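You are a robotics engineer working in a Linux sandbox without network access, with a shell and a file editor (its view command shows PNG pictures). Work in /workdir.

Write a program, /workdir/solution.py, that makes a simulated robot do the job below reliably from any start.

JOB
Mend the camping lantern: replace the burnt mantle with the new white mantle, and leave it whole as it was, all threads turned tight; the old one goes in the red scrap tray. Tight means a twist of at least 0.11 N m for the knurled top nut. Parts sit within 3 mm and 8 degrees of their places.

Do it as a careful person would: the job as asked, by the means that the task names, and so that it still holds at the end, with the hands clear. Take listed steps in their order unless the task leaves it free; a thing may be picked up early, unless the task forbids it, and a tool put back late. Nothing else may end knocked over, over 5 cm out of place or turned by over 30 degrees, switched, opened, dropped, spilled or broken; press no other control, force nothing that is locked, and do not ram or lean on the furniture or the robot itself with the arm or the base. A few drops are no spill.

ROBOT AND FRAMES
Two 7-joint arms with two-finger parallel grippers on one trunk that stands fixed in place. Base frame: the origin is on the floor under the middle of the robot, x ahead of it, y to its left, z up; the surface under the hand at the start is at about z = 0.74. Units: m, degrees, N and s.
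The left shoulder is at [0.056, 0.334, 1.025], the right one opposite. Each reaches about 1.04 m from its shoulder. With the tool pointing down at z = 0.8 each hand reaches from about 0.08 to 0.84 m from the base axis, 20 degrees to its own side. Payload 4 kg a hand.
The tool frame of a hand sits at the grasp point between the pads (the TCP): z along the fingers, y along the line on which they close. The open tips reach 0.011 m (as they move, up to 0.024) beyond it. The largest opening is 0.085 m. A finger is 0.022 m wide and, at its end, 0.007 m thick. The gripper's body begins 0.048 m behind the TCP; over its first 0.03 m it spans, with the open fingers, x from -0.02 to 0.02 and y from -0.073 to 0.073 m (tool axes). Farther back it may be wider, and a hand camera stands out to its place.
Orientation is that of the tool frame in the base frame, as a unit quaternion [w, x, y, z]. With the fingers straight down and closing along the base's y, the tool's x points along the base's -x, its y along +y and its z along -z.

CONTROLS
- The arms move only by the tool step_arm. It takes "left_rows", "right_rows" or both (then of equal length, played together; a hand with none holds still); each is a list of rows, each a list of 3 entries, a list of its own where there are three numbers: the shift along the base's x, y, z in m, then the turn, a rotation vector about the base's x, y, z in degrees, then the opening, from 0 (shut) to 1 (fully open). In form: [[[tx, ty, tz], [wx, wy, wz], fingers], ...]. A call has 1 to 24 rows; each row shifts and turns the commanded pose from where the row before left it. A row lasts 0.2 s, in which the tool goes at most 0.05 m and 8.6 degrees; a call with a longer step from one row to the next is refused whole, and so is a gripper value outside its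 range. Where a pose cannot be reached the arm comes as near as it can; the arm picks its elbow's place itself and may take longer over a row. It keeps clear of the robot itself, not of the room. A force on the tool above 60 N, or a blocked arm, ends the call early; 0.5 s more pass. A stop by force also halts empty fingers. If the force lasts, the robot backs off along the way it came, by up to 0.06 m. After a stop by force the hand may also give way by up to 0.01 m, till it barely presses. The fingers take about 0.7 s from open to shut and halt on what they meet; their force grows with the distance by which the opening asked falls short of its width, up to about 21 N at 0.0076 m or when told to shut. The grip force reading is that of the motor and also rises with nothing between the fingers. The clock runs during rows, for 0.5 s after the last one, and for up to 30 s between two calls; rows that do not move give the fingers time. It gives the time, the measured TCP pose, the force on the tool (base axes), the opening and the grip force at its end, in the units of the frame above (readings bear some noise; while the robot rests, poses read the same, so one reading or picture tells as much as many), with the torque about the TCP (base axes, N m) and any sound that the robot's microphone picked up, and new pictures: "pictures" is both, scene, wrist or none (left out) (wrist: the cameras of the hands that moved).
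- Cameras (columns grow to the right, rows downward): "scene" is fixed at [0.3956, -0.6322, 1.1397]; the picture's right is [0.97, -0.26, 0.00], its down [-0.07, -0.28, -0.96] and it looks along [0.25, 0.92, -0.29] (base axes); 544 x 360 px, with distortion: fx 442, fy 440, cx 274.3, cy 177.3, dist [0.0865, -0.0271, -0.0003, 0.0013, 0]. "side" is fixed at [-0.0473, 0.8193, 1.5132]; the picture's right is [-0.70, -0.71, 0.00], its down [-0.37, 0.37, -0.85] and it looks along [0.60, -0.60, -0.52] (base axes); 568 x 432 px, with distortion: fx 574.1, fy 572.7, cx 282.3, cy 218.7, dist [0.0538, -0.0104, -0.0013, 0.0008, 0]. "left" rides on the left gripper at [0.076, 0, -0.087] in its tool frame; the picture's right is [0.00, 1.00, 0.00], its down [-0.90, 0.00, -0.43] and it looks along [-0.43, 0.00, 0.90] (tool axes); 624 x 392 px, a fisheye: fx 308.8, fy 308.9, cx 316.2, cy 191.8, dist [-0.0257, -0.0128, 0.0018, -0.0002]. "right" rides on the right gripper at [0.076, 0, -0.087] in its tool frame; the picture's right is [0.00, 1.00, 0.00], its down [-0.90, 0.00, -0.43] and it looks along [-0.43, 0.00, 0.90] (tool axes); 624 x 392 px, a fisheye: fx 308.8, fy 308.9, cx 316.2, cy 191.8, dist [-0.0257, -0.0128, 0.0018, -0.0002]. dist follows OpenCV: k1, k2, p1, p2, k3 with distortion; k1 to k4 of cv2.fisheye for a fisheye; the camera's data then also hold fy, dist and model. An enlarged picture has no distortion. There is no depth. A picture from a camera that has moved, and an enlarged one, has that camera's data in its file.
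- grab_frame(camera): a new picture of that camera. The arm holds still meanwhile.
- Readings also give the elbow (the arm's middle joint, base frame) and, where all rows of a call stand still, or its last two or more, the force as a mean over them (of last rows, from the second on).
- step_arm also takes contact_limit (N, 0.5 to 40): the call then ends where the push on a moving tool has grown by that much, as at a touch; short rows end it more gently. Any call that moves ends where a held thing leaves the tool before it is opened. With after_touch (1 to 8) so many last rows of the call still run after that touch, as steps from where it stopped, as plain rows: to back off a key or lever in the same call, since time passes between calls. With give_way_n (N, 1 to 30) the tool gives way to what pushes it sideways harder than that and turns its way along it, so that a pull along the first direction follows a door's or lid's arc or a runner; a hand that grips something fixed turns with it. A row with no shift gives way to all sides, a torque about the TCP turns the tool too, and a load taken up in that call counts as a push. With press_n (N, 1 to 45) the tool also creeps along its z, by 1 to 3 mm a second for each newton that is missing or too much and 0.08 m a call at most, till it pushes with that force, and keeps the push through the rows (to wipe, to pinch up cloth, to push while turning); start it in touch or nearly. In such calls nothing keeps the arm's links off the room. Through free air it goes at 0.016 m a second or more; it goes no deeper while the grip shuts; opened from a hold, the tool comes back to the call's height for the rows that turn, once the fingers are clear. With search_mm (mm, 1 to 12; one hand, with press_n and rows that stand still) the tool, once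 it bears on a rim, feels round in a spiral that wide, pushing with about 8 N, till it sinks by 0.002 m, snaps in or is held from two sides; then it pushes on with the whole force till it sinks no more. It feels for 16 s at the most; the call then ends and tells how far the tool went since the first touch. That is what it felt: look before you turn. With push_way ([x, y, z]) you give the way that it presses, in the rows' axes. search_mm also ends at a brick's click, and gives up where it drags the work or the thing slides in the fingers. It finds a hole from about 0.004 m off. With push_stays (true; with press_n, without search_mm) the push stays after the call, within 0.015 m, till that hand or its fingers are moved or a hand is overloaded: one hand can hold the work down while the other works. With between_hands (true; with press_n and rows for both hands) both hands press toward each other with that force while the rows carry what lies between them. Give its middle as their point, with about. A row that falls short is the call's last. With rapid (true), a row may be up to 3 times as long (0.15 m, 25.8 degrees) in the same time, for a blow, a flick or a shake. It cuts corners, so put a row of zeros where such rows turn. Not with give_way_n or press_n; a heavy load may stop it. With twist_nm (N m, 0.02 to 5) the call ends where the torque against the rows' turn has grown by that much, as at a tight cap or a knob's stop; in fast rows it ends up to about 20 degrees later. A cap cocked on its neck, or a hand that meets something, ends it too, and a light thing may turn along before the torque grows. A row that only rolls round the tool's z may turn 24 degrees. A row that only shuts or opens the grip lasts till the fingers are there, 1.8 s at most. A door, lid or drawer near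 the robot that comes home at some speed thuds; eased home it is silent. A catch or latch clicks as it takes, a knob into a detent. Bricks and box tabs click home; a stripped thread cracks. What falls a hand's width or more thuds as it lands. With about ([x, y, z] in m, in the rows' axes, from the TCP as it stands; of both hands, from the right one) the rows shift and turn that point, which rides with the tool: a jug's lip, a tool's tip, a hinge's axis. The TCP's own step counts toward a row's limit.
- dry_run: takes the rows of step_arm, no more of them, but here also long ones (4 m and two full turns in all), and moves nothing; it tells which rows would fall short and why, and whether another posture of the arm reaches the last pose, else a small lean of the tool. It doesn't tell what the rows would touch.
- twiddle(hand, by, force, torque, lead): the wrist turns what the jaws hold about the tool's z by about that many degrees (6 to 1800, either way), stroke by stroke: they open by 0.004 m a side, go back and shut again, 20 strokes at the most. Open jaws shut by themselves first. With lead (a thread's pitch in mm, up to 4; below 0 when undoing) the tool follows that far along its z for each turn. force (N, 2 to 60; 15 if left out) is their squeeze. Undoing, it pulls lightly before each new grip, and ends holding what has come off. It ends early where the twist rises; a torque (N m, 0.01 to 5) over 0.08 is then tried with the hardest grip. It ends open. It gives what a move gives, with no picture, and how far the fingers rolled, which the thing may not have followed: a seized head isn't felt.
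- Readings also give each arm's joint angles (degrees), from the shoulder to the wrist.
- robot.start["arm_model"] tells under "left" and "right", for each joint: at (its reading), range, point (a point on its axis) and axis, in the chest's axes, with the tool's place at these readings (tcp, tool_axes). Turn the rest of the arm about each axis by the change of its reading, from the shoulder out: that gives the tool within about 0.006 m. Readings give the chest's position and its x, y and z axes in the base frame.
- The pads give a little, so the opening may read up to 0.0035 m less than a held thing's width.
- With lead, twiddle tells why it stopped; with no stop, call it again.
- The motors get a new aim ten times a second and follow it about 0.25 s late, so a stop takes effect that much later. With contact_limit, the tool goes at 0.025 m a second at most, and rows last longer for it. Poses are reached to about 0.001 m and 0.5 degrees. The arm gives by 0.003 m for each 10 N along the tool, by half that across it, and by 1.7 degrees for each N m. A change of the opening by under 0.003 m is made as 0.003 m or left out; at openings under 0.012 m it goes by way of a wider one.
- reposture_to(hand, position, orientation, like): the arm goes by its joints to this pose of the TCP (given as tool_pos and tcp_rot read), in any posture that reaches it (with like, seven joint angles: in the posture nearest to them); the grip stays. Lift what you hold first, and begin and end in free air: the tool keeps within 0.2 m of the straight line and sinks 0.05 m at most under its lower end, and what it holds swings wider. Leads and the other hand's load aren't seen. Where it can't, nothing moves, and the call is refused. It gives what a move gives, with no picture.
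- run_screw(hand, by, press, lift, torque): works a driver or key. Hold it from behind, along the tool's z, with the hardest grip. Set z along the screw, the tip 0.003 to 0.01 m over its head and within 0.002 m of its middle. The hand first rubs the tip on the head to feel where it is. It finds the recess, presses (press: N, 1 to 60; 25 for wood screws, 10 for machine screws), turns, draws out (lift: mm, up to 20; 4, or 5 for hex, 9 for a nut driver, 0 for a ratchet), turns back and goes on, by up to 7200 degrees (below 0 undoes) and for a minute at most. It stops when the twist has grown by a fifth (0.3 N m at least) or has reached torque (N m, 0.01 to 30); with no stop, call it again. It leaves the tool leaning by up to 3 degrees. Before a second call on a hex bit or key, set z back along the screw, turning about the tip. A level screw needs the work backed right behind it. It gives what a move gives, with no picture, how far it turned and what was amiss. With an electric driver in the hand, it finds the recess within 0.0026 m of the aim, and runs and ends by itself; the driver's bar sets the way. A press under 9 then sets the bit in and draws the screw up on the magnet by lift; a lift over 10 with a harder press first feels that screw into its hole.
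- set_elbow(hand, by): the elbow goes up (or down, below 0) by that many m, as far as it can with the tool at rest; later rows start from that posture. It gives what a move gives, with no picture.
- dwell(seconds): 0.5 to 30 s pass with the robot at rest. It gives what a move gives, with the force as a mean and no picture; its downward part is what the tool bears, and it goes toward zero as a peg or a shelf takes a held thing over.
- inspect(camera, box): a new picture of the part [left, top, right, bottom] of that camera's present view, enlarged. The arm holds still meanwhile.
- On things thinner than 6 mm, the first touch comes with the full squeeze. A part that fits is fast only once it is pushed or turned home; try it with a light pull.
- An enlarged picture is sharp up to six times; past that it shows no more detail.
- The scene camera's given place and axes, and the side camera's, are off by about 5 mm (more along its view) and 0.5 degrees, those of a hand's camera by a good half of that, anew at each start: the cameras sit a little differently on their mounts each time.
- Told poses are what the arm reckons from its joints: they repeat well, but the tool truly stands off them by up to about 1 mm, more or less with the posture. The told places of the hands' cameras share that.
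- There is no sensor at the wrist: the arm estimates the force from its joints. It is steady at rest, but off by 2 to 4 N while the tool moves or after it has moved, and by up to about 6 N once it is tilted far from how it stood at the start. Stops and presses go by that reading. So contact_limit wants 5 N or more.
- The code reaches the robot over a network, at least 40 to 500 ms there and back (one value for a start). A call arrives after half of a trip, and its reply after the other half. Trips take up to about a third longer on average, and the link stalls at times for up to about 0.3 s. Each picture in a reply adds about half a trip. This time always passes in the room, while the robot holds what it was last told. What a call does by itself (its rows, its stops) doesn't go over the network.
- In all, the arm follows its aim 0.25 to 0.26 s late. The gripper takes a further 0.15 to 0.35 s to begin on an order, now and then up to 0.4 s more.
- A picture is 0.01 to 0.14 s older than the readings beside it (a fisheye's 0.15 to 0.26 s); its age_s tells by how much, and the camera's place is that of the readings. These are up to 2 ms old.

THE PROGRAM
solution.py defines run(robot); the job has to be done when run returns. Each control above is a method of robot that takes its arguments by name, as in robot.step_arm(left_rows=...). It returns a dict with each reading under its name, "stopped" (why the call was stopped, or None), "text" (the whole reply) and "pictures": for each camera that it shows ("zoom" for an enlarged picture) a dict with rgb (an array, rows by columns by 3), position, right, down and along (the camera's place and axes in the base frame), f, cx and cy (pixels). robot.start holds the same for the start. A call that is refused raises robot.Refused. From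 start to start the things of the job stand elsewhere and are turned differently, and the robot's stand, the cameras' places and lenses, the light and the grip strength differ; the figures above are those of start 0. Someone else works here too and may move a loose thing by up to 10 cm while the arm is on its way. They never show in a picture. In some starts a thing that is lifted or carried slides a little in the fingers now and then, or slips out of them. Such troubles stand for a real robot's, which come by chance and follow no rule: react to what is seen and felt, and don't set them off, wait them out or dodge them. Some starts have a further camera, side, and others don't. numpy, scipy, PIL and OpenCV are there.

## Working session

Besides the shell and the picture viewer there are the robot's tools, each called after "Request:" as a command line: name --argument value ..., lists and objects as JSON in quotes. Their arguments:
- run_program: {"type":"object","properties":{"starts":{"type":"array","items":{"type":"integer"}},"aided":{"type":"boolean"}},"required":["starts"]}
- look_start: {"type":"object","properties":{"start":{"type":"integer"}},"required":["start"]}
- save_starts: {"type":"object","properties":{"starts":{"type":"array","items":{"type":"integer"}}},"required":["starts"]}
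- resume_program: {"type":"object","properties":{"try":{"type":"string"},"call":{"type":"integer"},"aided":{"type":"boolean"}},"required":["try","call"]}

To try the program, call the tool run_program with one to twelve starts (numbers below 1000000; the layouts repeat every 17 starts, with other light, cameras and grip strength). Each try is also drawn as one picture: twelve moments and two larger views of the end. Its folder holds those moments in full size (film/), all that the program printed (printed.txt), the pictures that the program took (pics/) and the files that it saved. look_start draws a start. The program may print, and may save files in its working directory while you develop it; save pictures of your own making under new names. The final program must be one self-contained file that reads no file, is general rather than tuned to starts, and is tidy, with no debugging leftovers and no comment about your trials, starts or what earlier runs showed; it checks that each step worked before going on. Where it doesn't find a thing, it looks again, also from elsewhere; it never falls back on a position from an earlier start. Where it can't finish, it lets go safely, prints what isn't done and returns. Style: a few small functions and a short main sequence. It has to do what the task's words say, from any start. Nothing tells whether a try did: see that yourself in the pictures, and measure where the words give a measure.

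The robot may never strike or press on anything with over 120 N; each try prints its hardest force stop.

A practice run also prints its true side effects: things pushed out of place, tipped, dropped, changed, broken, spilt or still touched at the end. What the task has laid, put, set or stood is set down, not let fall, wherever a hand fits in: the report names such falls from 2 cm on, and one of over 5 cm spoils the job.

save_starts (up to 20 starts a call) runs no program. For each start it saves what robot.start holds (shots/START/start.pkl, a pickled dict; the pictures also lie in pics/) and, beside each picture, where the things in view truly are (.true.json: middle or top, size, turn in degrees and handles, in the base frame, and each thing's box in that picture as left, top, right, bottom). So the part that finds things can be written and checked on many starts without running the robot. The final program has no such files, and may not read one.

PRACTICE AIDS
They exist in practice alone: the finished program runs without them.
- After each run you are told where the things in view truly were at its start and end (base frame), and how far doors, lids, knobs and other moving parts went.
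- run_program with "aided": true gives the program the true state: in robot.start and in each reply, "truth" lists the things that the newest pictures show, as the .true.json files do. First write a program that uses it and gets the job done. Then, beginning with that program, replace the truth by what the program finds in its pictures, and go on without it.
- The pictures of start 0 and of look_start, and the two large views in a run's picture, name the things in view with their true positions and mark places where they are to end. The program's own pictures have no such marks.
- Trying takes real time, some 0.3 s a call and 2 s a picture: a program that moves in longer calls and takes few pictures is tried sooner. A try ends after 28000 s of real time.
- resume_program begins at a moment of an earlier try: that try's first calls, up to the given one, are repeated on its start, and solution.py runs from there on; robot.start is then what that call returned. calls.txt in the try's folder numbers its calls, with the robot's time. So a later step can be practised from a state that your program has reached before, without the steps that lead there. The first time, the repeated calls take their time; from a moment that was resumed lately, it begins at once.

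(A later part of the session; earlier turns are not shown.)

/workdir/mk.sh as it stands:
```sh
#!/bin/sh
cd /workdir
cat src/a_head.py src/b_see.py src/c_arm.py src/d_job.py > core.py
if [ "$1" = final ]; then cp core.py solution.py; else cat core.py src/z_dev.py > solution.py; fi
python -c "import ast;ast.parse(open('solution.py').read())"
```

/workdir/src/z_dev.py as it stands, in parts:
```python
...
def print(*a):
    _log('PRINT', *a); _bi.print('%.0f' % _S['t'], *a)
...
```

View /workdir/v/m115.png

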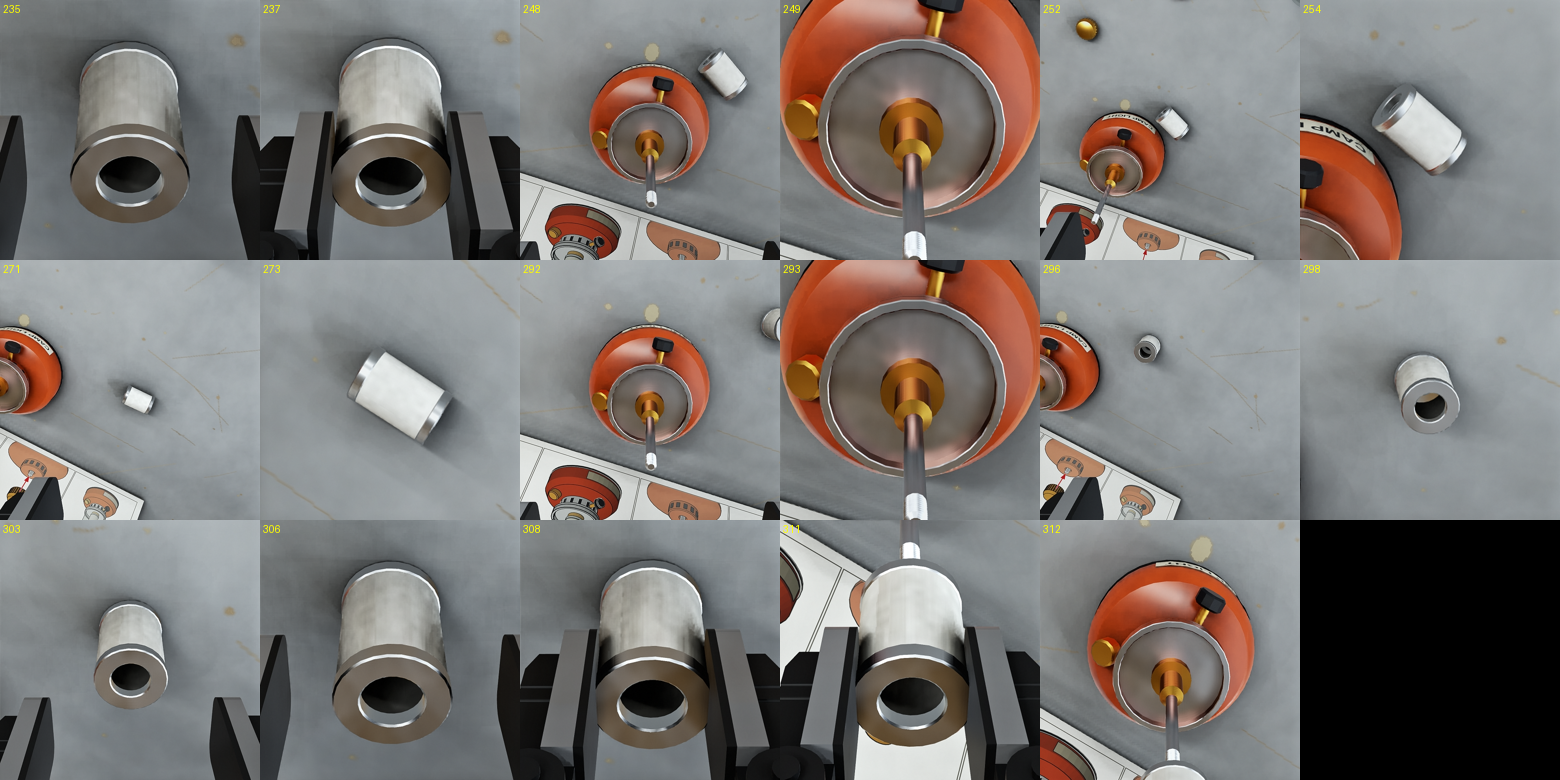

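Request:
run_program --starts '[126,127,128,129,130,211,212,213,214,215,216,217]' --aided false

```text
start 126: the program ran to its end; ended at 1071 s after 420 calls; force stops 0; side effects: none; picture: runs/023_start126/film.png
truly, at the start (base frame, m): lantern base middle [0.703, 0.148, 0.818], turned -49.0 degrees; white mantle middle [0.452, 0.009, 0.758], turned -120.0 degrees; lantern globe middle [0.703, 0.148, 0.828], turned -49.0 degrees; heat shield middle [0.703, 0.148, 0.86], turned -49.0 degrees; lantern hood middle [0.703, 0.148, 0.876], turned -49.0 degrees; knurled top nut middle [0.703, 0.148, 0.897], turned -49.0 degrees; burnt mantle middle [0.703, 0.148, 0.824], turned -49.0 degrees; red scrap tray top [0.69, -0.12, 0.744], turned -90.0 degrees; red scrap tray middle [0.69, -0.12, 0.752], turned -90.0 degrees
truly, at the end (base frame, m): lantern base middle [0.704, 0.148, 0.818], turned -48.0 degrees; white mantle middle [0.704, 0.148, 0.824], turned -119.0 degrees; lantern globe middle [0.704, 0.148, 0.828], turned -48.0 degrees; heat shield middle [0.704, 0.149, 0.86], turned -37.0 degrees; lantern hood middle [0.704, 0.148, 0.876], turned -48.0 degrees; knurled top nut middle [0.704, 0.148, 0.897], turned 143.0 degrees; burnt mantle middle [0.691, -0.122, 0.762], turned -52.0 degrees; red scrap tray top [0.69, -0.12, 0.744], turned -90.0 degrees
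Trying again: the globe is not where it was.
Trying again: the heat shield does not go down onto its seat.
The lantern is mended.

start 127: the program ran to its end; ended at 1260 s after 473 calls; force stops 0; side effects: none; picture: runs/023_start127/film.png
truly, at the start (base frame, m): lantern base middle [0.605, -0.112, 0.818], turned -82.0 degrees; white mantle middle [0.565, -0.218, 0.758], turned -66.0 degrees; lantern globe middle [0.605, -0.112, 0.828], turned -82.0 degrees; heat shield middle [0.605, -0.112, 0.86], turned -82.0 degrees; lantern hood middle [0.605, -0.112, 0.876], turned -82.0 degrees; knurled top nut middle [0.605, -0.112, 0.897], turned -82.0 degrees; burnt mantle middle [0.605, -0.112, 0.824], turned -82.0 degrees; red scrap tray top [0.74, -0.22, 0.744], turned -90.0 degrees
truly, at the end (base frame, m): lantern base middle [0.605, -0.113, 0.818], turned -82.0 degrees; white mantle middle [0.605, -0.113, 0.824], turned 25.0 degrees; lantern globe middle [0.606, -0.112, 0.828], turned -82.0 degrees; heat shield middle [0.605, -0.113, 0.86], turned -81.0 degrees; lantern hood middle [0.605, -0.113, 0.876], turned -83.0 degrees; knurled top nut middle [0.605, -0.113, 0.897], turned -61.0 degrees; burnt mantle middle [0.744, -0.223, 0.762], turned -83.0 degrees; red scrap tray top [0.743, -0.22, 0.744], turned -90.0 degrees
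Trying again: the white mantle slipped out of the fingers.
Trying again: the white mantle slipped out of the fingers.
Trying again: the fingers did not get the white mantle.
Trying again: the white mantle slipped out of the fingers.
Trying again: the white mantle slipped out of the fingers.
Trying again: the white mantle slid in the fingers.
The lantern is mended.

start 128: the program ran to its end; ended at 861 s after 347 calls; force stops 0; side effects: none; picture: runs/023_start128/film.png
truly, at the start (base frame, m): lantern base middle [0.528, 0.104, 0.818], turned -77.0 degrees; white mantle middle [0.719, 0.188, 0.758], turned -91.0 degrees; lantern globe middle [0.528, 0.104, 0.828], turned -77.0 degrees; heat shield middle [0.528, 0.104, 0.86], turned -77.0 degrees; lantern hood middle [0.528, 0.104, 0.876], turned -77.0 degrees; knurled top nut middle [0.528, 0.104, 0.897], turned -77.0 degrees; burnt mantle middle [0.528, 0.104, 0.824], turned -77.0 degrees; red scrap tray top [0.675, -0.079, 0.744], turned -144.0 degrees; red scrap tray middle [0.675, -0.079, 0.752], turned -144.0 degrees
truly, at the end (base frame, m): lantern base middle [0.528, 0.104, 0.818], turned -77.0 degrees; white mantle middle [0.528, 0.104, 0.824], turned -97.0 degrees; lantern globe middle [0.529, 0.105, 0.828], turned -77.0 degrees; heat shield middle [0.529, 0.105, 0.86], turned -83.0 degrees; lantern hood middle [0.529, 0.105, 0.876], turned -77.0 degrees; knurled top nut middle [0.528, 0.104, 0.897], turned -11.0 degrees; burnt mantle middle [0.678, -0.079, 0.762], turned -75.0 degrees; red scrap tray top [0.675, -0.079, 0.744], turned -144.0 degrees
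The lantern is mended.

start 129: the program ran to its end; ended at 1026 s after 421 calls; force stops 0; side effects: none; picture: runs/023_start129/film.png
truly, at the start (base frame, m): lantern base middle [0.675, 0.174, 0.818], turned -106.0 degrees; white mantle middle [0.504, -0.062, 0.758], turned -25.0 degrees; lantern globe middle [0.675, 0.174, 0.828], turned -106.0 degrees; lantern hood middle [0.675, 0.174, 0.876], turned -106.0 degrees; knurled top nut middle [0.675, 0.174, 0.897], turned -106.0 degrees; burnt mantle middle [0.675, 0.174, 0.824], turned -106.0 degrees; red scrap tray top [0.645, 0.004, 0.744], turned 3.0 degrees; red scrap tray middle [0.645, 0.004, 0.752], turned 3.0 degrees
truly, at the end (base frame, m): lantern base middle [0.676, 0.175, 0.818], turned -106.0 degrees; white mantle middle [0.676, 0.174, 0.824], turned 37.0 degrees; lantern globe middle [0.677, 0.174, 0.828], turned -106.0 degrees; lantern hood middle [0.675, 0.175, 0.876], turned -97.0 degrees; knurled top nut middle [0.676, 0.175, 0.897], turned 21.0 degrees; burnt mantle middle [0.648, 0.006, 0.762], turned -96.0 degrees; red scrap tray top [0.645, 0.004, 0.744], turned 3.0 degrees
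Trying again: the hand met something on its way to the heat shield.
Trying again: the hand met something on its way to the heat shield.
Trying again: the white mantle slipped out of the fingers.
The lantern is mended.

start 130: the program ran to its end; ended at 911 s after 347 calls; force stops 0; side effects: none; picture: runs/023_start130/film.png
truly, at the start (base frame, m): lantern base middle [0.649, 0.128, 0.818], turned -55.0 degrees; white mantle middle [0.448, -0.008, 0.758], turned -131.0 degrees; lantern globe middle [0.649, 0.128, 0.828], turned -55.0 degrees; heat shield middle [0.649, 0.128, 0.86], turned -55.0 degrees; lantern hood middle [0.649, 0.128, 0.876], turned -55.0 degrees; knurled top nut middle [0.649, 0.128, 0.897], turned -55.0 degrees; burnt mantle middle [0.649, 0.128, 0.824], turned -55.0 degrees; red scrap tray top [0.69, -0.12, 0.744], turned -90.0 degrees; red scrap tray middle [0.69, -0.12, 0.752], turned -90.0 degrees
truly, at the end (base frame, m): lantern base middle [0.651, 0.127, 0.818], turned -55.0 degrees; white mantle middle [0.65, 0.127, 0.824], turned -141.0 degrees; lantern globe middle [0.651, 0.127, 0.828], turned -55.0 degrees; heat shield middle [0.65, 0.128, 0.86], turned -55.0 degrees; lantern hood middle [0.65, 0.128, 0.876], turned -54.0 degrees; knurled top nut middle [0.651, 0.127, 0.897], turned 66.0 degrees; burnt mantle middle [0.694, -0.121, 0.762], turned -53.0 degrees; red scrap tray top [0.69, -0.12, 0.744], turned -90.0 degrees
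The lantern is mended.

start 211: the program ran to its end; ended at 919 s after 361 calls; force stops 0; side effects: none; picture: runs/023_start211/film.png
truly, at the start (base frame, m): lantern base middle [0.703, 0.148, 0.818], turned -49.0 degrees; white mantle middle [0.452, 0.009, 0.758], turned -120.0 degrees; lantern globe middle [0.703, 0.148, 0.828], turned -49.0 degrees; heat shield middle [0.703, 0.148, 0.86], turned -49.0 degrees; lantern hood middle [0.703, 0.148, 0.876], turned -49.0 degrees; knurled top nut middle [0.703, 0.148, 0.897], turned -49.0 degrees; burnt mantle middle [0.703, 0.148, 0.824], turned -49.0 degrees; red scrap tray top [0.69, -0.12, 0.744], turned -90.0 degrees; red scrap tray middle [0.69, -0.12, 0.752], turned -90.0 degrees
truly, at the end (base frame, m): lantern base middle [0.703, 0.148, 0.818], turned -48.0 degrees; white mantle middle [0.704, 0.148, 0.824], turned -120.0 degrees; lantern globe middle [0.703, 0.148, 0.828], turned -48.0 degrees; heat shield middle [0.704, 0.148, 0.86], turned -49.0 degrees; lantern hood middle [0.704, 0.149, 0.876], turned -53.0 degrees; knurled top nut middle [0.703, 0.148, 0.897], turned 154.0 degrees; burnt mantle middle [0.69, -0.121, 0.762], turned -53.0 degrees; red scrap tray top [0.69, -0.12, 0.744], turned -90.0 degrees
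Trying again: the heat shield is not where it was.
The lantern is mended.

start 212: the program ran to its end; ended at 928 s after 323 calls; force stops 0; side effects: none; picture: runs/023_start212/film.png
truly, at the start (base frame, m): lantern base middle [0.605, -0.112, 0.818], turned -82.0 degrees; white mantle middle [0.565, -0.218, 0.758], turned -66.0 degrees; lantern globe middle [0.605, -0.112, 0.828], turned -82.0 degrees; heat shield middle [0.605, -0.112, 0.86], turned -82.0 degrees; lantern hood middle [0.605, -0.112, 0.876], turned -82.0 degrees; knurled top nut middle [0.605, -0.112, 0.897], turned -82.0 degrees; burnt mantle middle [0.605, -0.112, 0.824], turned -82.0 degrees; red scrap tray top [0.74, -0.22, 0.744], turned -90.0 degrees; red scrap tray middle [0.74, -0.22, 0.752], turned -90.0 degrees
truly, at the end (base frame, m): lantern base middle [0.605, -0.112, 0.818], turned -82.0 degrees; white mantle middle [0.605, -0.112, 0.824], turned -66.0 degrees; lantern globe middle [0.605, -0.111, 0.828], turned -82.0 degrees; heat shield middle [0.605, -0.111, 0.86], turned -82.0 degrees; lantern hood middle [0.604, -0.112, 0.876], turned -83.0 degrees; knurled top nut middle [0.605, -0.112, 0.897], turned -56.0 degrees; burnt mantle middle [0.74, -0.222, 0.762], turned -83.0 degrees; red scrap tray top [0.74, -0.22, 0.744], turned -90.0 degrees
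The lantern is mended.

start 213: the program ran to its end; ended at 929 s after 369 calls; force stops 0; side effects: none; picture: runs/023_start213/film.png
truly, at the start (base frame, m): lantern base middle [0.528, 0.104, 0.818], turned -77.0 degrees; white mantle middle [0.719, 0.187, 0.758], turned -91.0 degrees; lantern globe middle [0.528, 0.104, 0.828], turned -77.0 degrees; heat shield middle [0.528, 0.104, 0.86], turned -77.0 degrees; lantern hood middle [0.528, 0.104, 0.876], turned -77.0 degrees; knurled top nut middle [0.528, 0.104, 0.897], turned -77.0 degrees; burnt mantle middle [0.528, 0.104, 0.824], turned -77.0 degrees; red scrap tray top [0.675, -0.079, 0.744], turned -144.0 degrees
truly, at the end (base frame, m): lantern base middle [0.528, 0.104, 0.818], turned -77.0 degrees; white mantle middle [0.528, 0.104, 0.824], turned -98.0 degrees; lantern globe middle [0.528, 0.105, 0.828], turned -77.0 degrees; heat shield middle [0.529, 0.104, 0.86], turned -78.0 degrees; lantern hood middle [0.529, 0.103, 0.876], turned -77.0 degrees; knurled top nut middle [0.528, 0.104, 0.897], turned -10.0 degrees; burnt mantle middle [0.678, -0.079, 0.762], turned -67.0 degrees; red scrap tray top [0.675, -0.079, 0.744], turned -144.0 degrees
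Trying again: the heat shield is not where it was.
The lantern is mended.

start 214: the program ran to its end; ended at 1063 s after 360 calls; force stops 0; side effects: none; picture: runs/023_start214/film.png
truly, at the start (base frame, m): lantern base middle [0.675, 0.174, 0.818], turned -106.0 degrees; white mantle middle [0.504, -0.062, 0.758], turned -25.0 degrees; lantern globe middle [0.675, 0.174, 0.828], turned -106.0 degrees; heat shield middle [0.675, 0.174, 0.86], turned -106.0 degrees; lantern hood middle [0.675, 0.174, 0.876], turned -106.0 degrees; knurled top nut middle [0.675, 0.174, 0.897], turned -106.0 degrees; burnt mantle middle [0.675, 0.174, 0.824], turned -106.0 degrees; red scrap tray top [0.645, 0.004, 0.744], turned 3.0 degrees; red scrap tray middle [0.645, 0.004, 0.752], turned 3.0 degrees
truly, at the end (base frame, m): lantern base middle [0.676, 0.174, 0.818], turned -106.0 degrees; white mantle middle [0.677, 0.174, 0.824], turned -6.0 degrees; lantern globe middle [0.677, 0.173, 0.828], turned -106.0 degrees; heat shield middle [0.676, 0.174, 0.86], turned -101.0 degrees; lantern hood middle [0.676, 0.174, 0.876], turned -105.0 degrees; knurled top nut middle [0.676, 0.174, 0.897], turned 28.0 degrees; burnt mantle middle [0.648, 0.003, 0.762], turned -99.0 degrees; red scrap tray top [0.645, 0.004, 0.744], turned 3.0 degrees
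The lantern is mended.

start 215: the program ran to its end; ended at 906 s after 369 calls; force stops 0; side effects: none; picture: runs/023_start215/film.png
truly, at the start (base frame, m): lantern base middle [0.649, 0.128, 0.818], turned -55.0 degrees; white mantle middle [0.448, -0.008, 0.758], turned -131.0 degrees; lantern globe middle [0.649, 0.128, 0.828], turned -55.0 degrees; heat shield middle [0.649, 0.128, 0.86], turned -55.0 degrees; lantern hood middle [0.649, 0.128, 0.876], turned -55.0 degrees; knurled top nut middle [0.649, 0.128, 0.897], turned -55.0 degrees; burnt mantle middle [0.649, 0.128, 0.824], turned -55.0 degrees; red scrap tray top [0.69, -0.12, 0.744], turned -90.0 degrees; red scrap tray middle [0.69, -0.12, 0.752], turned -90.0 degrees
truly, at the end (base frame, m): lantern base middle [0.649, 0.128, 0.818], turned -55.0 degrees; white mantle middle [0.65, 0.127, 0.824], turned -132.0 degrees; lantern globe middle [0.649, 0.128, 0.828], turned -55.0 degrees; heat shield middle [0.649, 0.127, 0.86], turned -36.0 degrees; lantern hood middle [0.65, 0.128, 0.876], turned -52.0 degrees; knurled top nut middle [0.649, 0.128, 0.897], turned -5.0 degrees; burnt mantle middle [0.691, -0.119, 0.762], turned -54.0 degrees; red scrap tray top [0.69, -0.12, 0.744], turned -90.0 degrees
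Trying again: the heat shield slipped out of the fingers.
Trying again: the hood slid in the fingers.
The lantern is mended.

start 216: the program ran to its end; ended at 915 s after 330 calls; force stops 0; side effects: none; picture: runs/023_start216/film.png
truly, at the start (base frame, m): lantern base middle [0.661, 0.112, 0.818], turned -61.0 degrees; white mantle middle [0.642, -0.013, 0.758], turned 109.0 degrees; lantern globe middle [0.661, 0.112, 0.828], turned -61.0 degrees; heat shield middle [0.661, 0.112, 0.86], turned -61.0 degrees; lantern hood middle [0.661, 0.112, 0.876], turned -61.0 degrees; knurled top nut middle [0.661, 0.112, 0.897], turned -61.0 degrees; burnt mantle middle [0.661, 0.112, 0.824], turned -61.0 degrees; red scrap tray top [0.707, -0.103, 0.744], turned -9.0 degrees
truly, at the end (base frame, m): lantern base middle [0.662, 0.112, 0.818], turned -61.0 degrees; white mantle middle [0.662, 0.112, 0.824], turned 109.0 degrees; lantern globe middle [0.662, 0.113, 0.828], turned -60.0 degrees; heat shield middle [0.662, 0.111, 0.86], turned -60.0 degrees; lantern hood middle [0.661, 0.112, 0.876], turned -59.0 degrees; knurled top nut middle [0.662, 0.112, 0.897], turned 156.0 degrees; burnt mantle middle [0.709, -0.103, 0.762], turned -52.0 degrees; red scrap tray top [0.707, -0.103, 0.744], turned -9.0 degrees
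The lantern is mended.

start 217: the program ran to its end; ended at 869 s after 341 calls; force stops 0; side effects: none; picture: runs/023_start217/film.png
truly, at the start (base frame, m): lantern base middle [0.736, 0.213, 0.818], turned -88.0 degrees; white mantle middle [0.656, 0.317, 0.758], turned -113.0 degrees; lantern globe middle [0.736, 0.213, 0.828], turned -88.0 degrees; heat shield middle [0.736, 0.213, 0.86], turned -88.0 degrees; lantern hood middle [0.736, 0.213, 0.876], turned -88.0 degrees; knurled top nut middle [0.736, 0.213, 0.897], turned -88.0 degrees; burnt mantle middle [0.736, 0.213, 0.824], turned -88.0 degrees; red scrap tray top [0.69, -0.07, 0.744], turned -90.0 degrees
truly, at the end (base frame, m): lantern base middle [0.739, 0.211, 0.818], turned -88.0 degrees; white mantle middle [0.738, 0.211, 0.824], turned -114.0 degrees; lantern globe middle [0.739, 0.211, 0.828], turned -82.0 degrees; heat shield middle [0.738, 0.21, 0.86], turned -97.0 degrees; lantern hood middle [0.738, 0.21, 0.876], turned -99.0 degrees; knurled top nut middle [0.739, 0.211, 0.897], turned -48.0 degrees; burnt mantle middle [0.689, -0.072, 0.762], turned -96.0 degrees; red scrap tray top [0.69, -0.07, 0.744], turned -90.0 degrees
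The lantern is mended.
```

View /workdir/runs/023_start129/film.png

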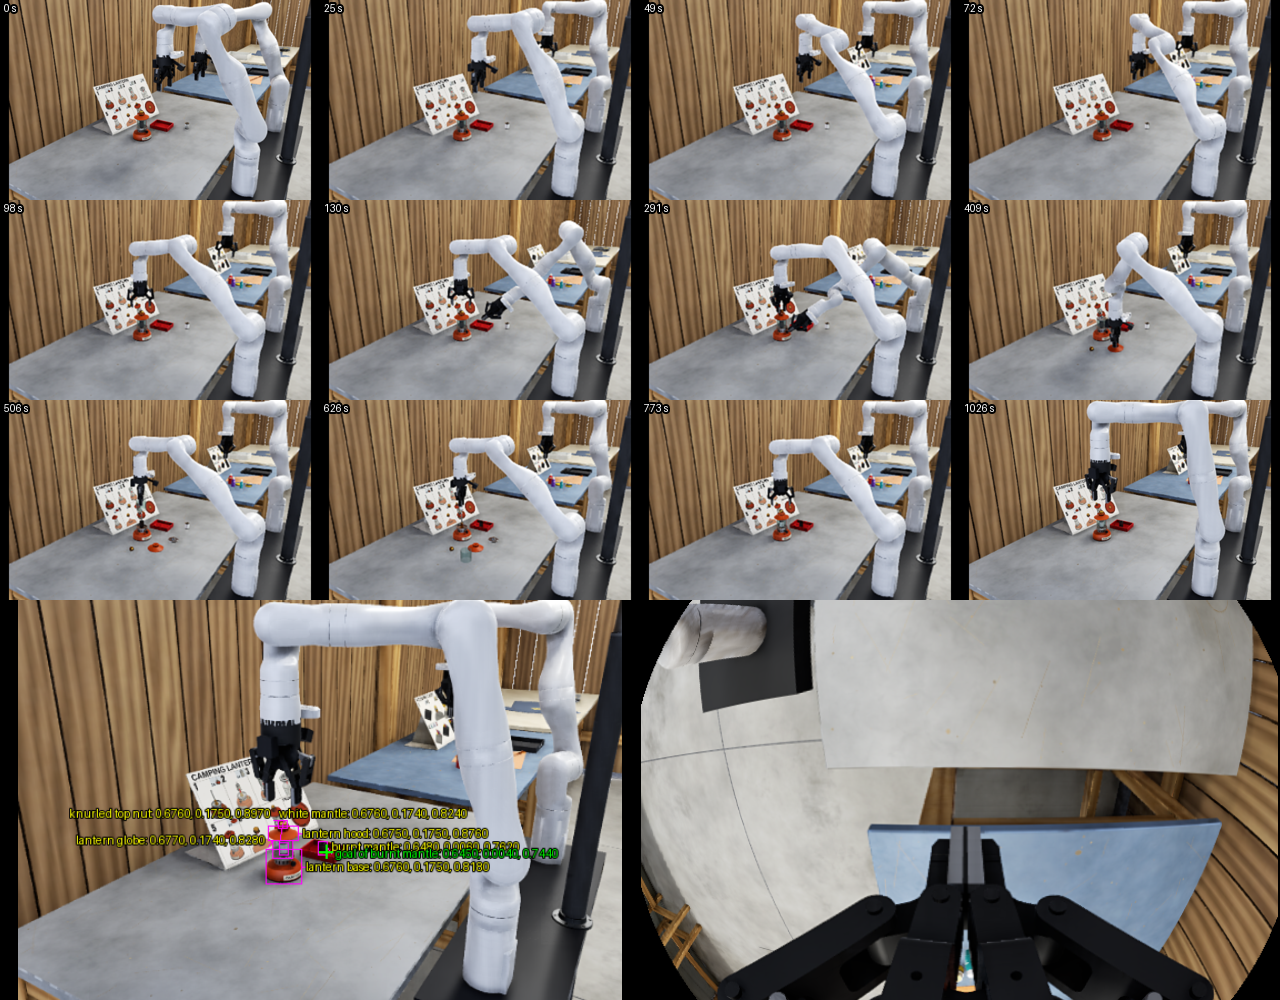

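```bash
cd /workdir && cat > sheet.py <<'E'
import sys,glob,os
from PIL import Image, ImageDraw
run,a,b=sys.argv[1],int(sys.argv[2]),int(sys.argv[3])
S=int(sys.argv[4]) if len(sys.argv)>4 else 240
C=1560//S
fs=[f for f in sorted(glob.glob(f'runs/{run}/pics/*_zoom.png')) if a<=int(os.path.basename(f).split('_')[0])<=b]
print(len(fs),[os.path.basename(f)[:3] for f in fs])
W=Image.new('RGB',(C*S,((len(fs)+C-1)//C)*S))
for i,f in enumerate(fs):
    im=Image.open(f).convert('RGB').resize((S,S)); ImageDraw.Draw(im).text((3,3),os.path.basename(f)[:3],fill=(255,255,0)); W.paste(im,(i%C*S,i//C*S))
W.save('v/sheet.png')
E
python sheet.py 023_start129 110 215
```

```text
22 ['115', '118', '124', '126', '133', '135', '156', '161', '162', '165', '168', '176', '180', '181', '193', '194', '197', '198', '210', '211', '214', '215']
```

View /workdir/v/sheet.png

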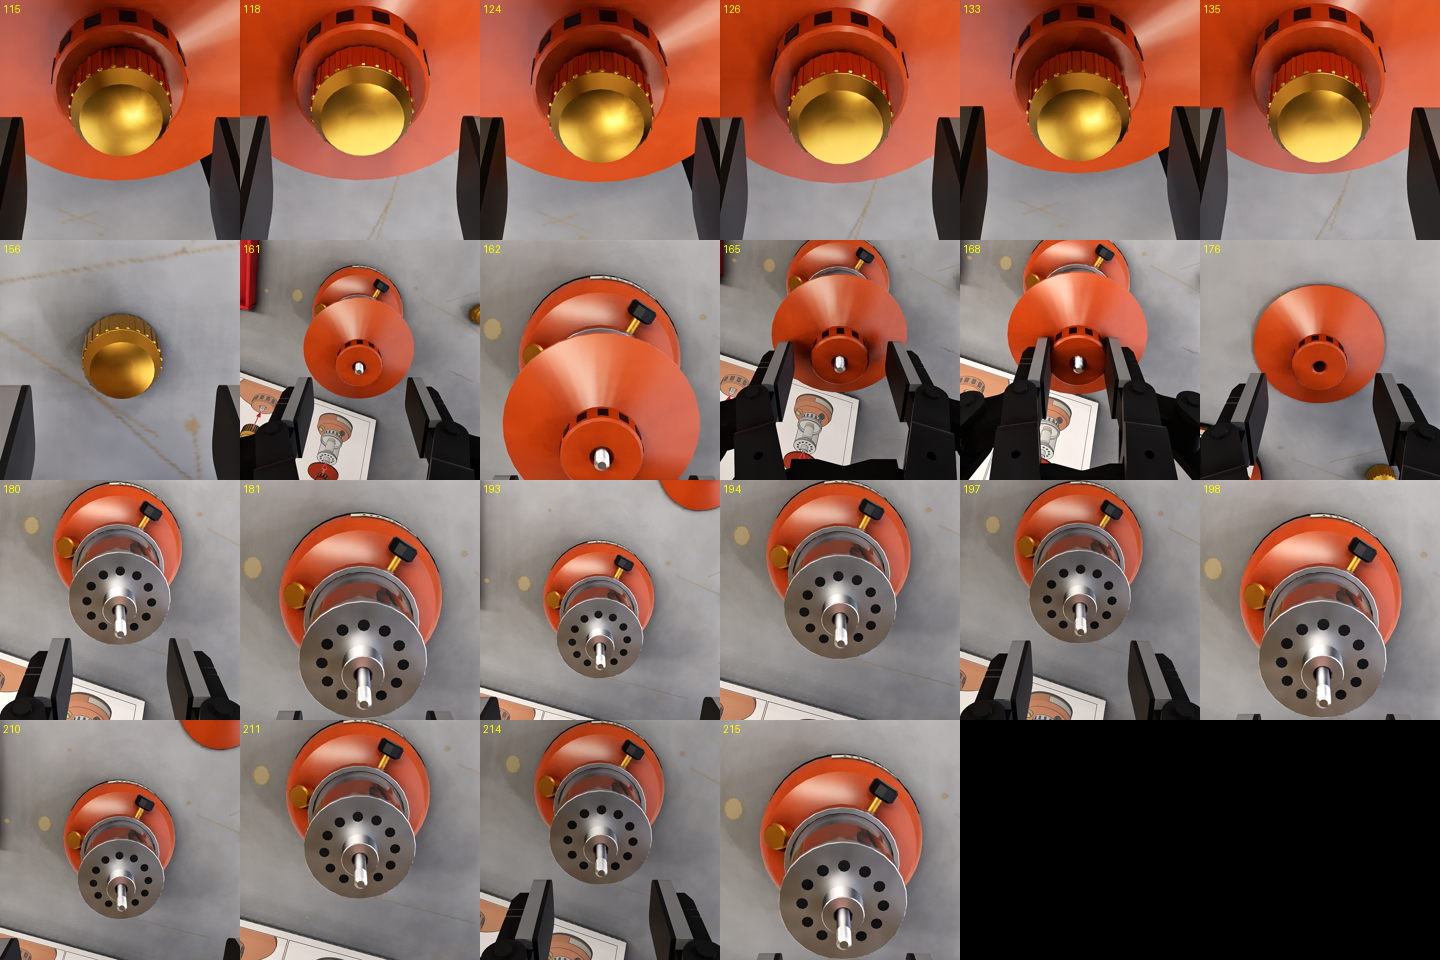

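```bash
cd /workdir && python sheet.py 023_start129 305 350 260 && cp v/sheet.png v/s129.png && python sheet.py 023_start126 255 352 220 && cp v/sheet.png v/s126.png
```

```text
13 ['306', '309', '311', '315', '316', '323', '327', '330', '332', '336', '337', '344', '348']
25 ['258', '261', '264', '267', '268', '276', '281', '284', '286', '289', '290', '296', '297', '302', '303', '310', '311', '316', '317', '323', '324', '330', '331', '340', '351']
```

View /workdir/v/s129.png

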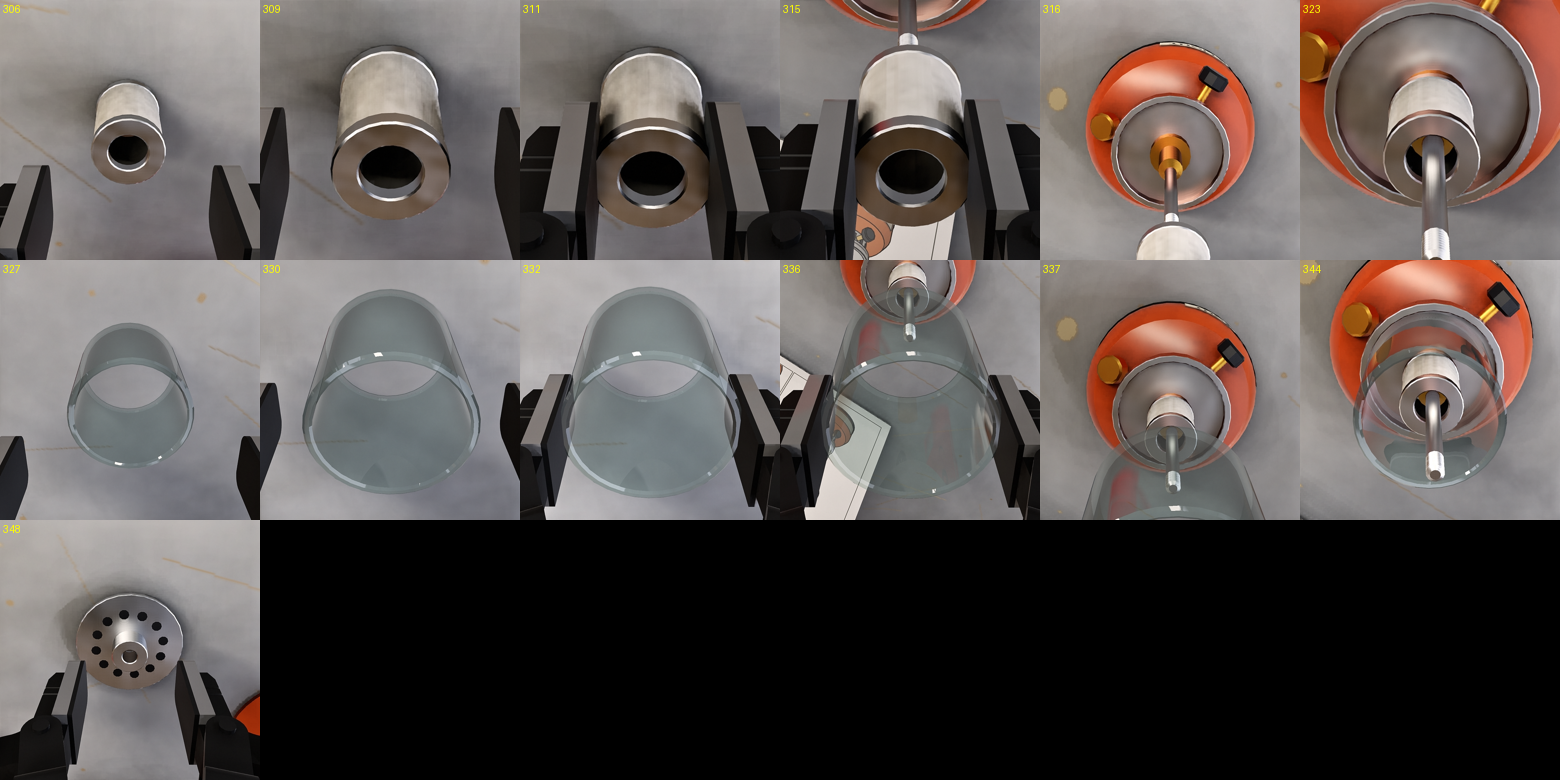

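View /workdir/v/s126.png

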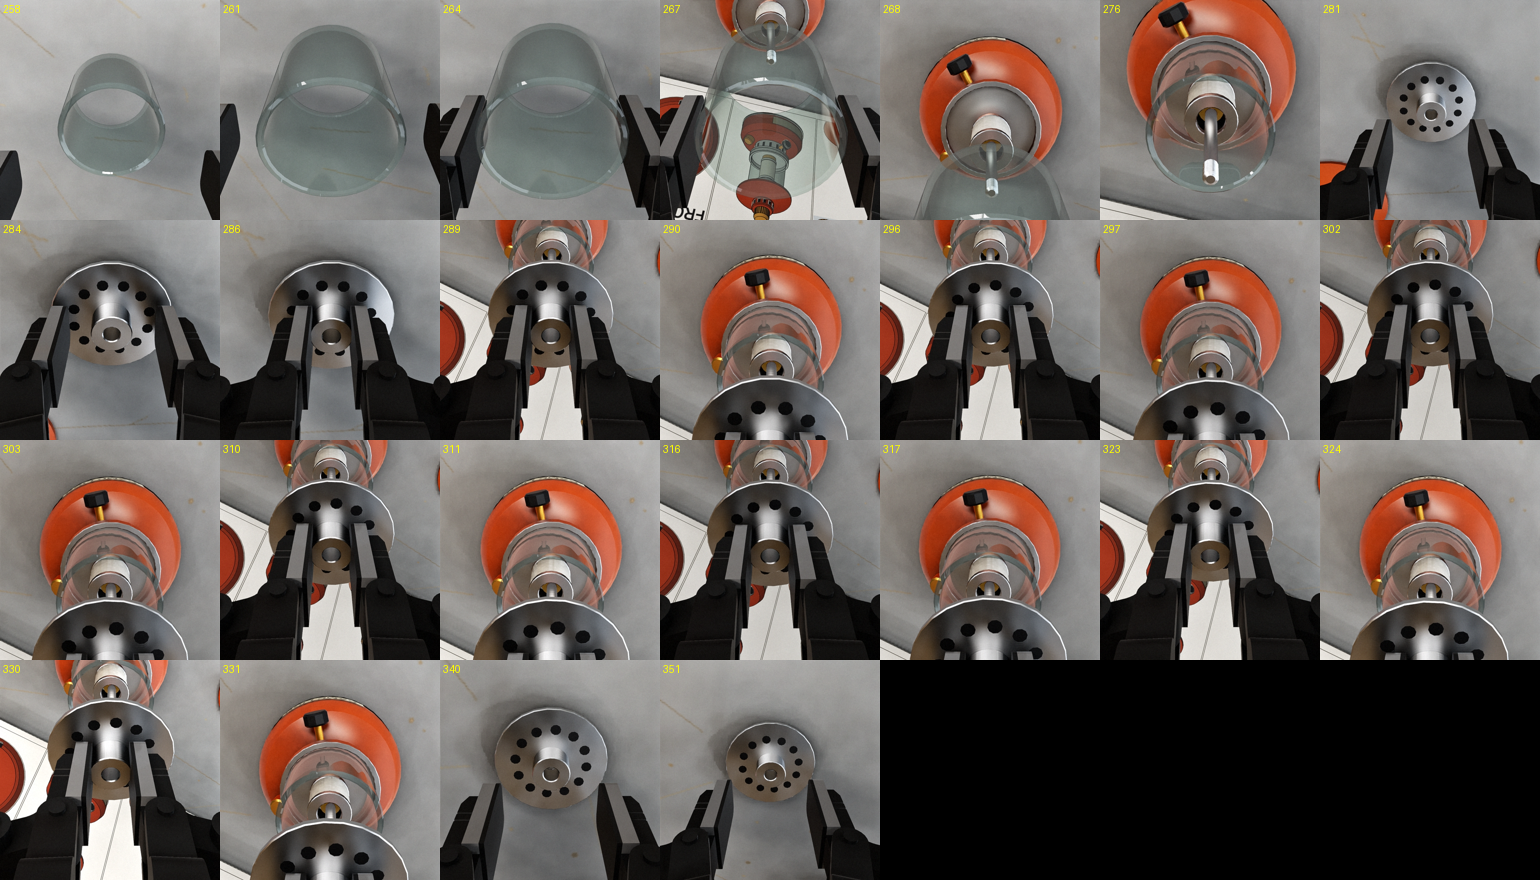

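```bash
cd /workdir && python sheet.py 023_start129 351 375 300 && ./mk.sh && wc -l solution.py
```

```text
8 ['351', '353', '356', '357', '363', '364', '370', '374']
1075 solution.py
```

View /workdir/v/sheet.png

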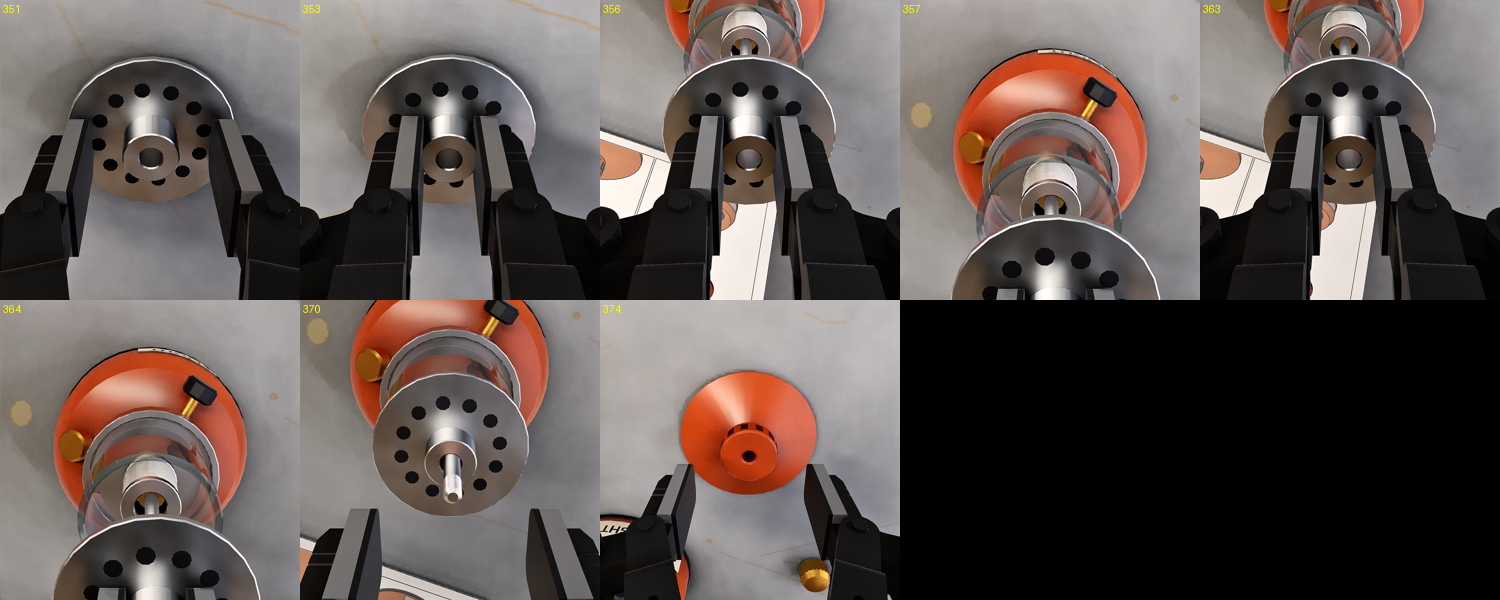

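Request:
run_program --starts '[126,127,129]' --aided true

```text
start 126: the program ran to its end; ended at 913 s after 332 calls; force stops 0; side effects: none; picture: runs/024_start126/film.png
truly, at the start (base frame, m): lantern base middle [0.703, 0.148, 0.818], turned -49.0 degrees; white mantle middle [0.452, 0.009, 0.758], turned -120.0 degrees; lantern globe middle [0.703, 0.148, 0.828], turned -49.0 degrees; heat shield middle [0.703, 0.148, 0.86], turned -49.0 degrees; lantern hood middle [0.703, 0.148, 0.876], turned -49.0 degrees; knurled top nut middle [0.703, 0.148, 0.897], turned -49.0 degrees; burnt mantle middle [0.703, 0.148, 0.824], turned -49.0 degrees; red scrap tray top [0.69, -0.12, 0.744], turned -90.0 degrees; red scrap tray middle [0.69, -0.12, 0.752], turned -90.0 degrees
truly, at the end (base frame, m): lantern base middle [0.703, 0.148, 0.818], turned -48.0 degrees; white mantle middle [0.704, 0.148, 0.824], turned -120.0 degrees; lantern globe middle [0.705, 0.148, 0.828], turned -49.0 degrees; heat shield middle [0.704, 0.148, 0.86], turned -38.0 degrees; lantern hood middle [0.704, 0.149, 0.876], turned -47.0 degrees; knurled top nut middle [0.703, 0.148, 0.897], turned 27.0 degrees; burnt mantle middle [0.693, -0.121, 0.762], turned -52.0 degrees; red scrap tray top [0.69, -0.12, 0.744], turned -90.0 degrees
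904 The lantern is mended.

start 127: the program ran to its end; ended at 970 s after 347 calls; force stops 0; side effects: none; picture: runs/024_start127/film.png
truly, at the start (base frame, m): lantern base middle [0.605, -0.112, 0.818], turned -82.0 degrees; white mantle middle [0.565, -0.218, 0.758], turned -66.0 degrees; lantern globe middle [0.605, -0.112, 0.828], turned -82.0 degrees; heat shield middle [0.605, -0.112, 0.86], turned -82.0 degrees; lantern hood middle [0.605, -0.112, 0.876], turned -82.0 degrees; knurled top nut middle [0.605, -0.112, 0.897], turned -82.0 degrees; burnt mantle middle [0.605, -0.112, 0.824], turned -82.0 degrees; red scrap tray top [0.74, -0.22, 0.744], turned -90.0 degrees
truly, at the end (base frame, m): lantern base middle [0.605, -0.112, 0.818], turned -82.0 degrees; white mantle middle [0.605, -0.112, 0.824], turned -112.0 degrees; lantern globe middle [0.605, -0.111, 0.828], turned -88.0 degrees; heat shield middle [0.605, -0.111, 0.86], turned -82.0 degrees; lantern hood middle [0.606, -0.112, 0.876], turned -82.0 degrees; knurled top nut middle [0.605, -0.112, 0.897], turned -63.0 degrees; burnt mantle middle [0.743, -0.222, 0.762], turned -82.0 degrees; red scrap tray top [0.74, -0.22, 0.744], turned -90.0 degrees
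525 Trying again: the white mantle slipped out of the fingers.
959 The lantern is mended.

start 129: the program ran to its end; ended at 1036 s after 416 calls; force stops 0; side effects: none; picture: runs/024_start129/film.png
truly, at the start (base frame, m): lantern base middle [0.675, 0.174, 0.818], turned -106.0 degrees; white mantle middle [0.504, -0.062, 0.758], turned -25.0 degrees; lantern globe middle [0.675, 0.174, 0.828], turned -106.0 degrees; lantern hood middle [0.675, 0.174, 0.876], turned -106.0 degrees; knurled top nut middle [0.675, 0.174, 0.897], turned -106.0 degrees; burnt mantle middle [0.675, 0.174, 0.824], turned -106.0 degrees; red scrap tray top [0.645, 0.004, 0.744], turned 3.0 degrees; red scrap tray middle [0.645, 0.004, 0.752], turned 3.0 degrees
truly, at the end (base frame, m): lantern base middle [0.678, 0.173, 0.818], turned -106.0 degrees; white mantle middle [0.678, 0.174, 0.824], turned -24.0 degrees; lantern globe middle [0.678, 0.174, 0.828], turned -109.0 degrees; lantern hood middle [0.677, 0.174, 0.876], turned -98.0 degrees; knurled top nut middle [0.678, 0.173, 0.897], turned 27.0 degrees; burnt mantle middle [0.647, 0.005, 0.762], turned -100.0 degrees; red scrap tray top [0.645, 0.004, 0.744], turned 3.0 degrees
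570 Trying again: the globe slid in the fingers.
628 Trying again: the globe slid in the fingers.
1027 The lantern is mended.
```

```bash
cd /workdir && ./mk.sh final && cmp solution.py keep_final_v1.py && for s in 126 129; do echo "=== $s"; awk '/mount globe/{p=1} /mount hood/{p=0} p' runs/024_start$s/log.txt | cut -c1-190; done
```

```text
=== 126
=== 129
```

```bash
cd /workdir && ls runs/024_start126 && grep -n "mount" runs/024_start126/log.txt | head -20; for s in 126 129; do echo "=== $s"; awk '/mount  *globe/{p=1} /mount  *hood/{p=0} p' runs/024_start$s/log.txt | cut -c1-190; done
```

```text
calls.txt
film
film.png
log.txt
moves.pkl
pics
printed.txt
rec.pkl
solution.py
18:  53   77.5   mount [-1.9 -1.  -0.3] [0.1 0.5 0. ] [703.  147.9 864. ] T(703 148 864.0 t0 y-49)
129: 262  617.9 mount top nut
=== 126
=== 129
```

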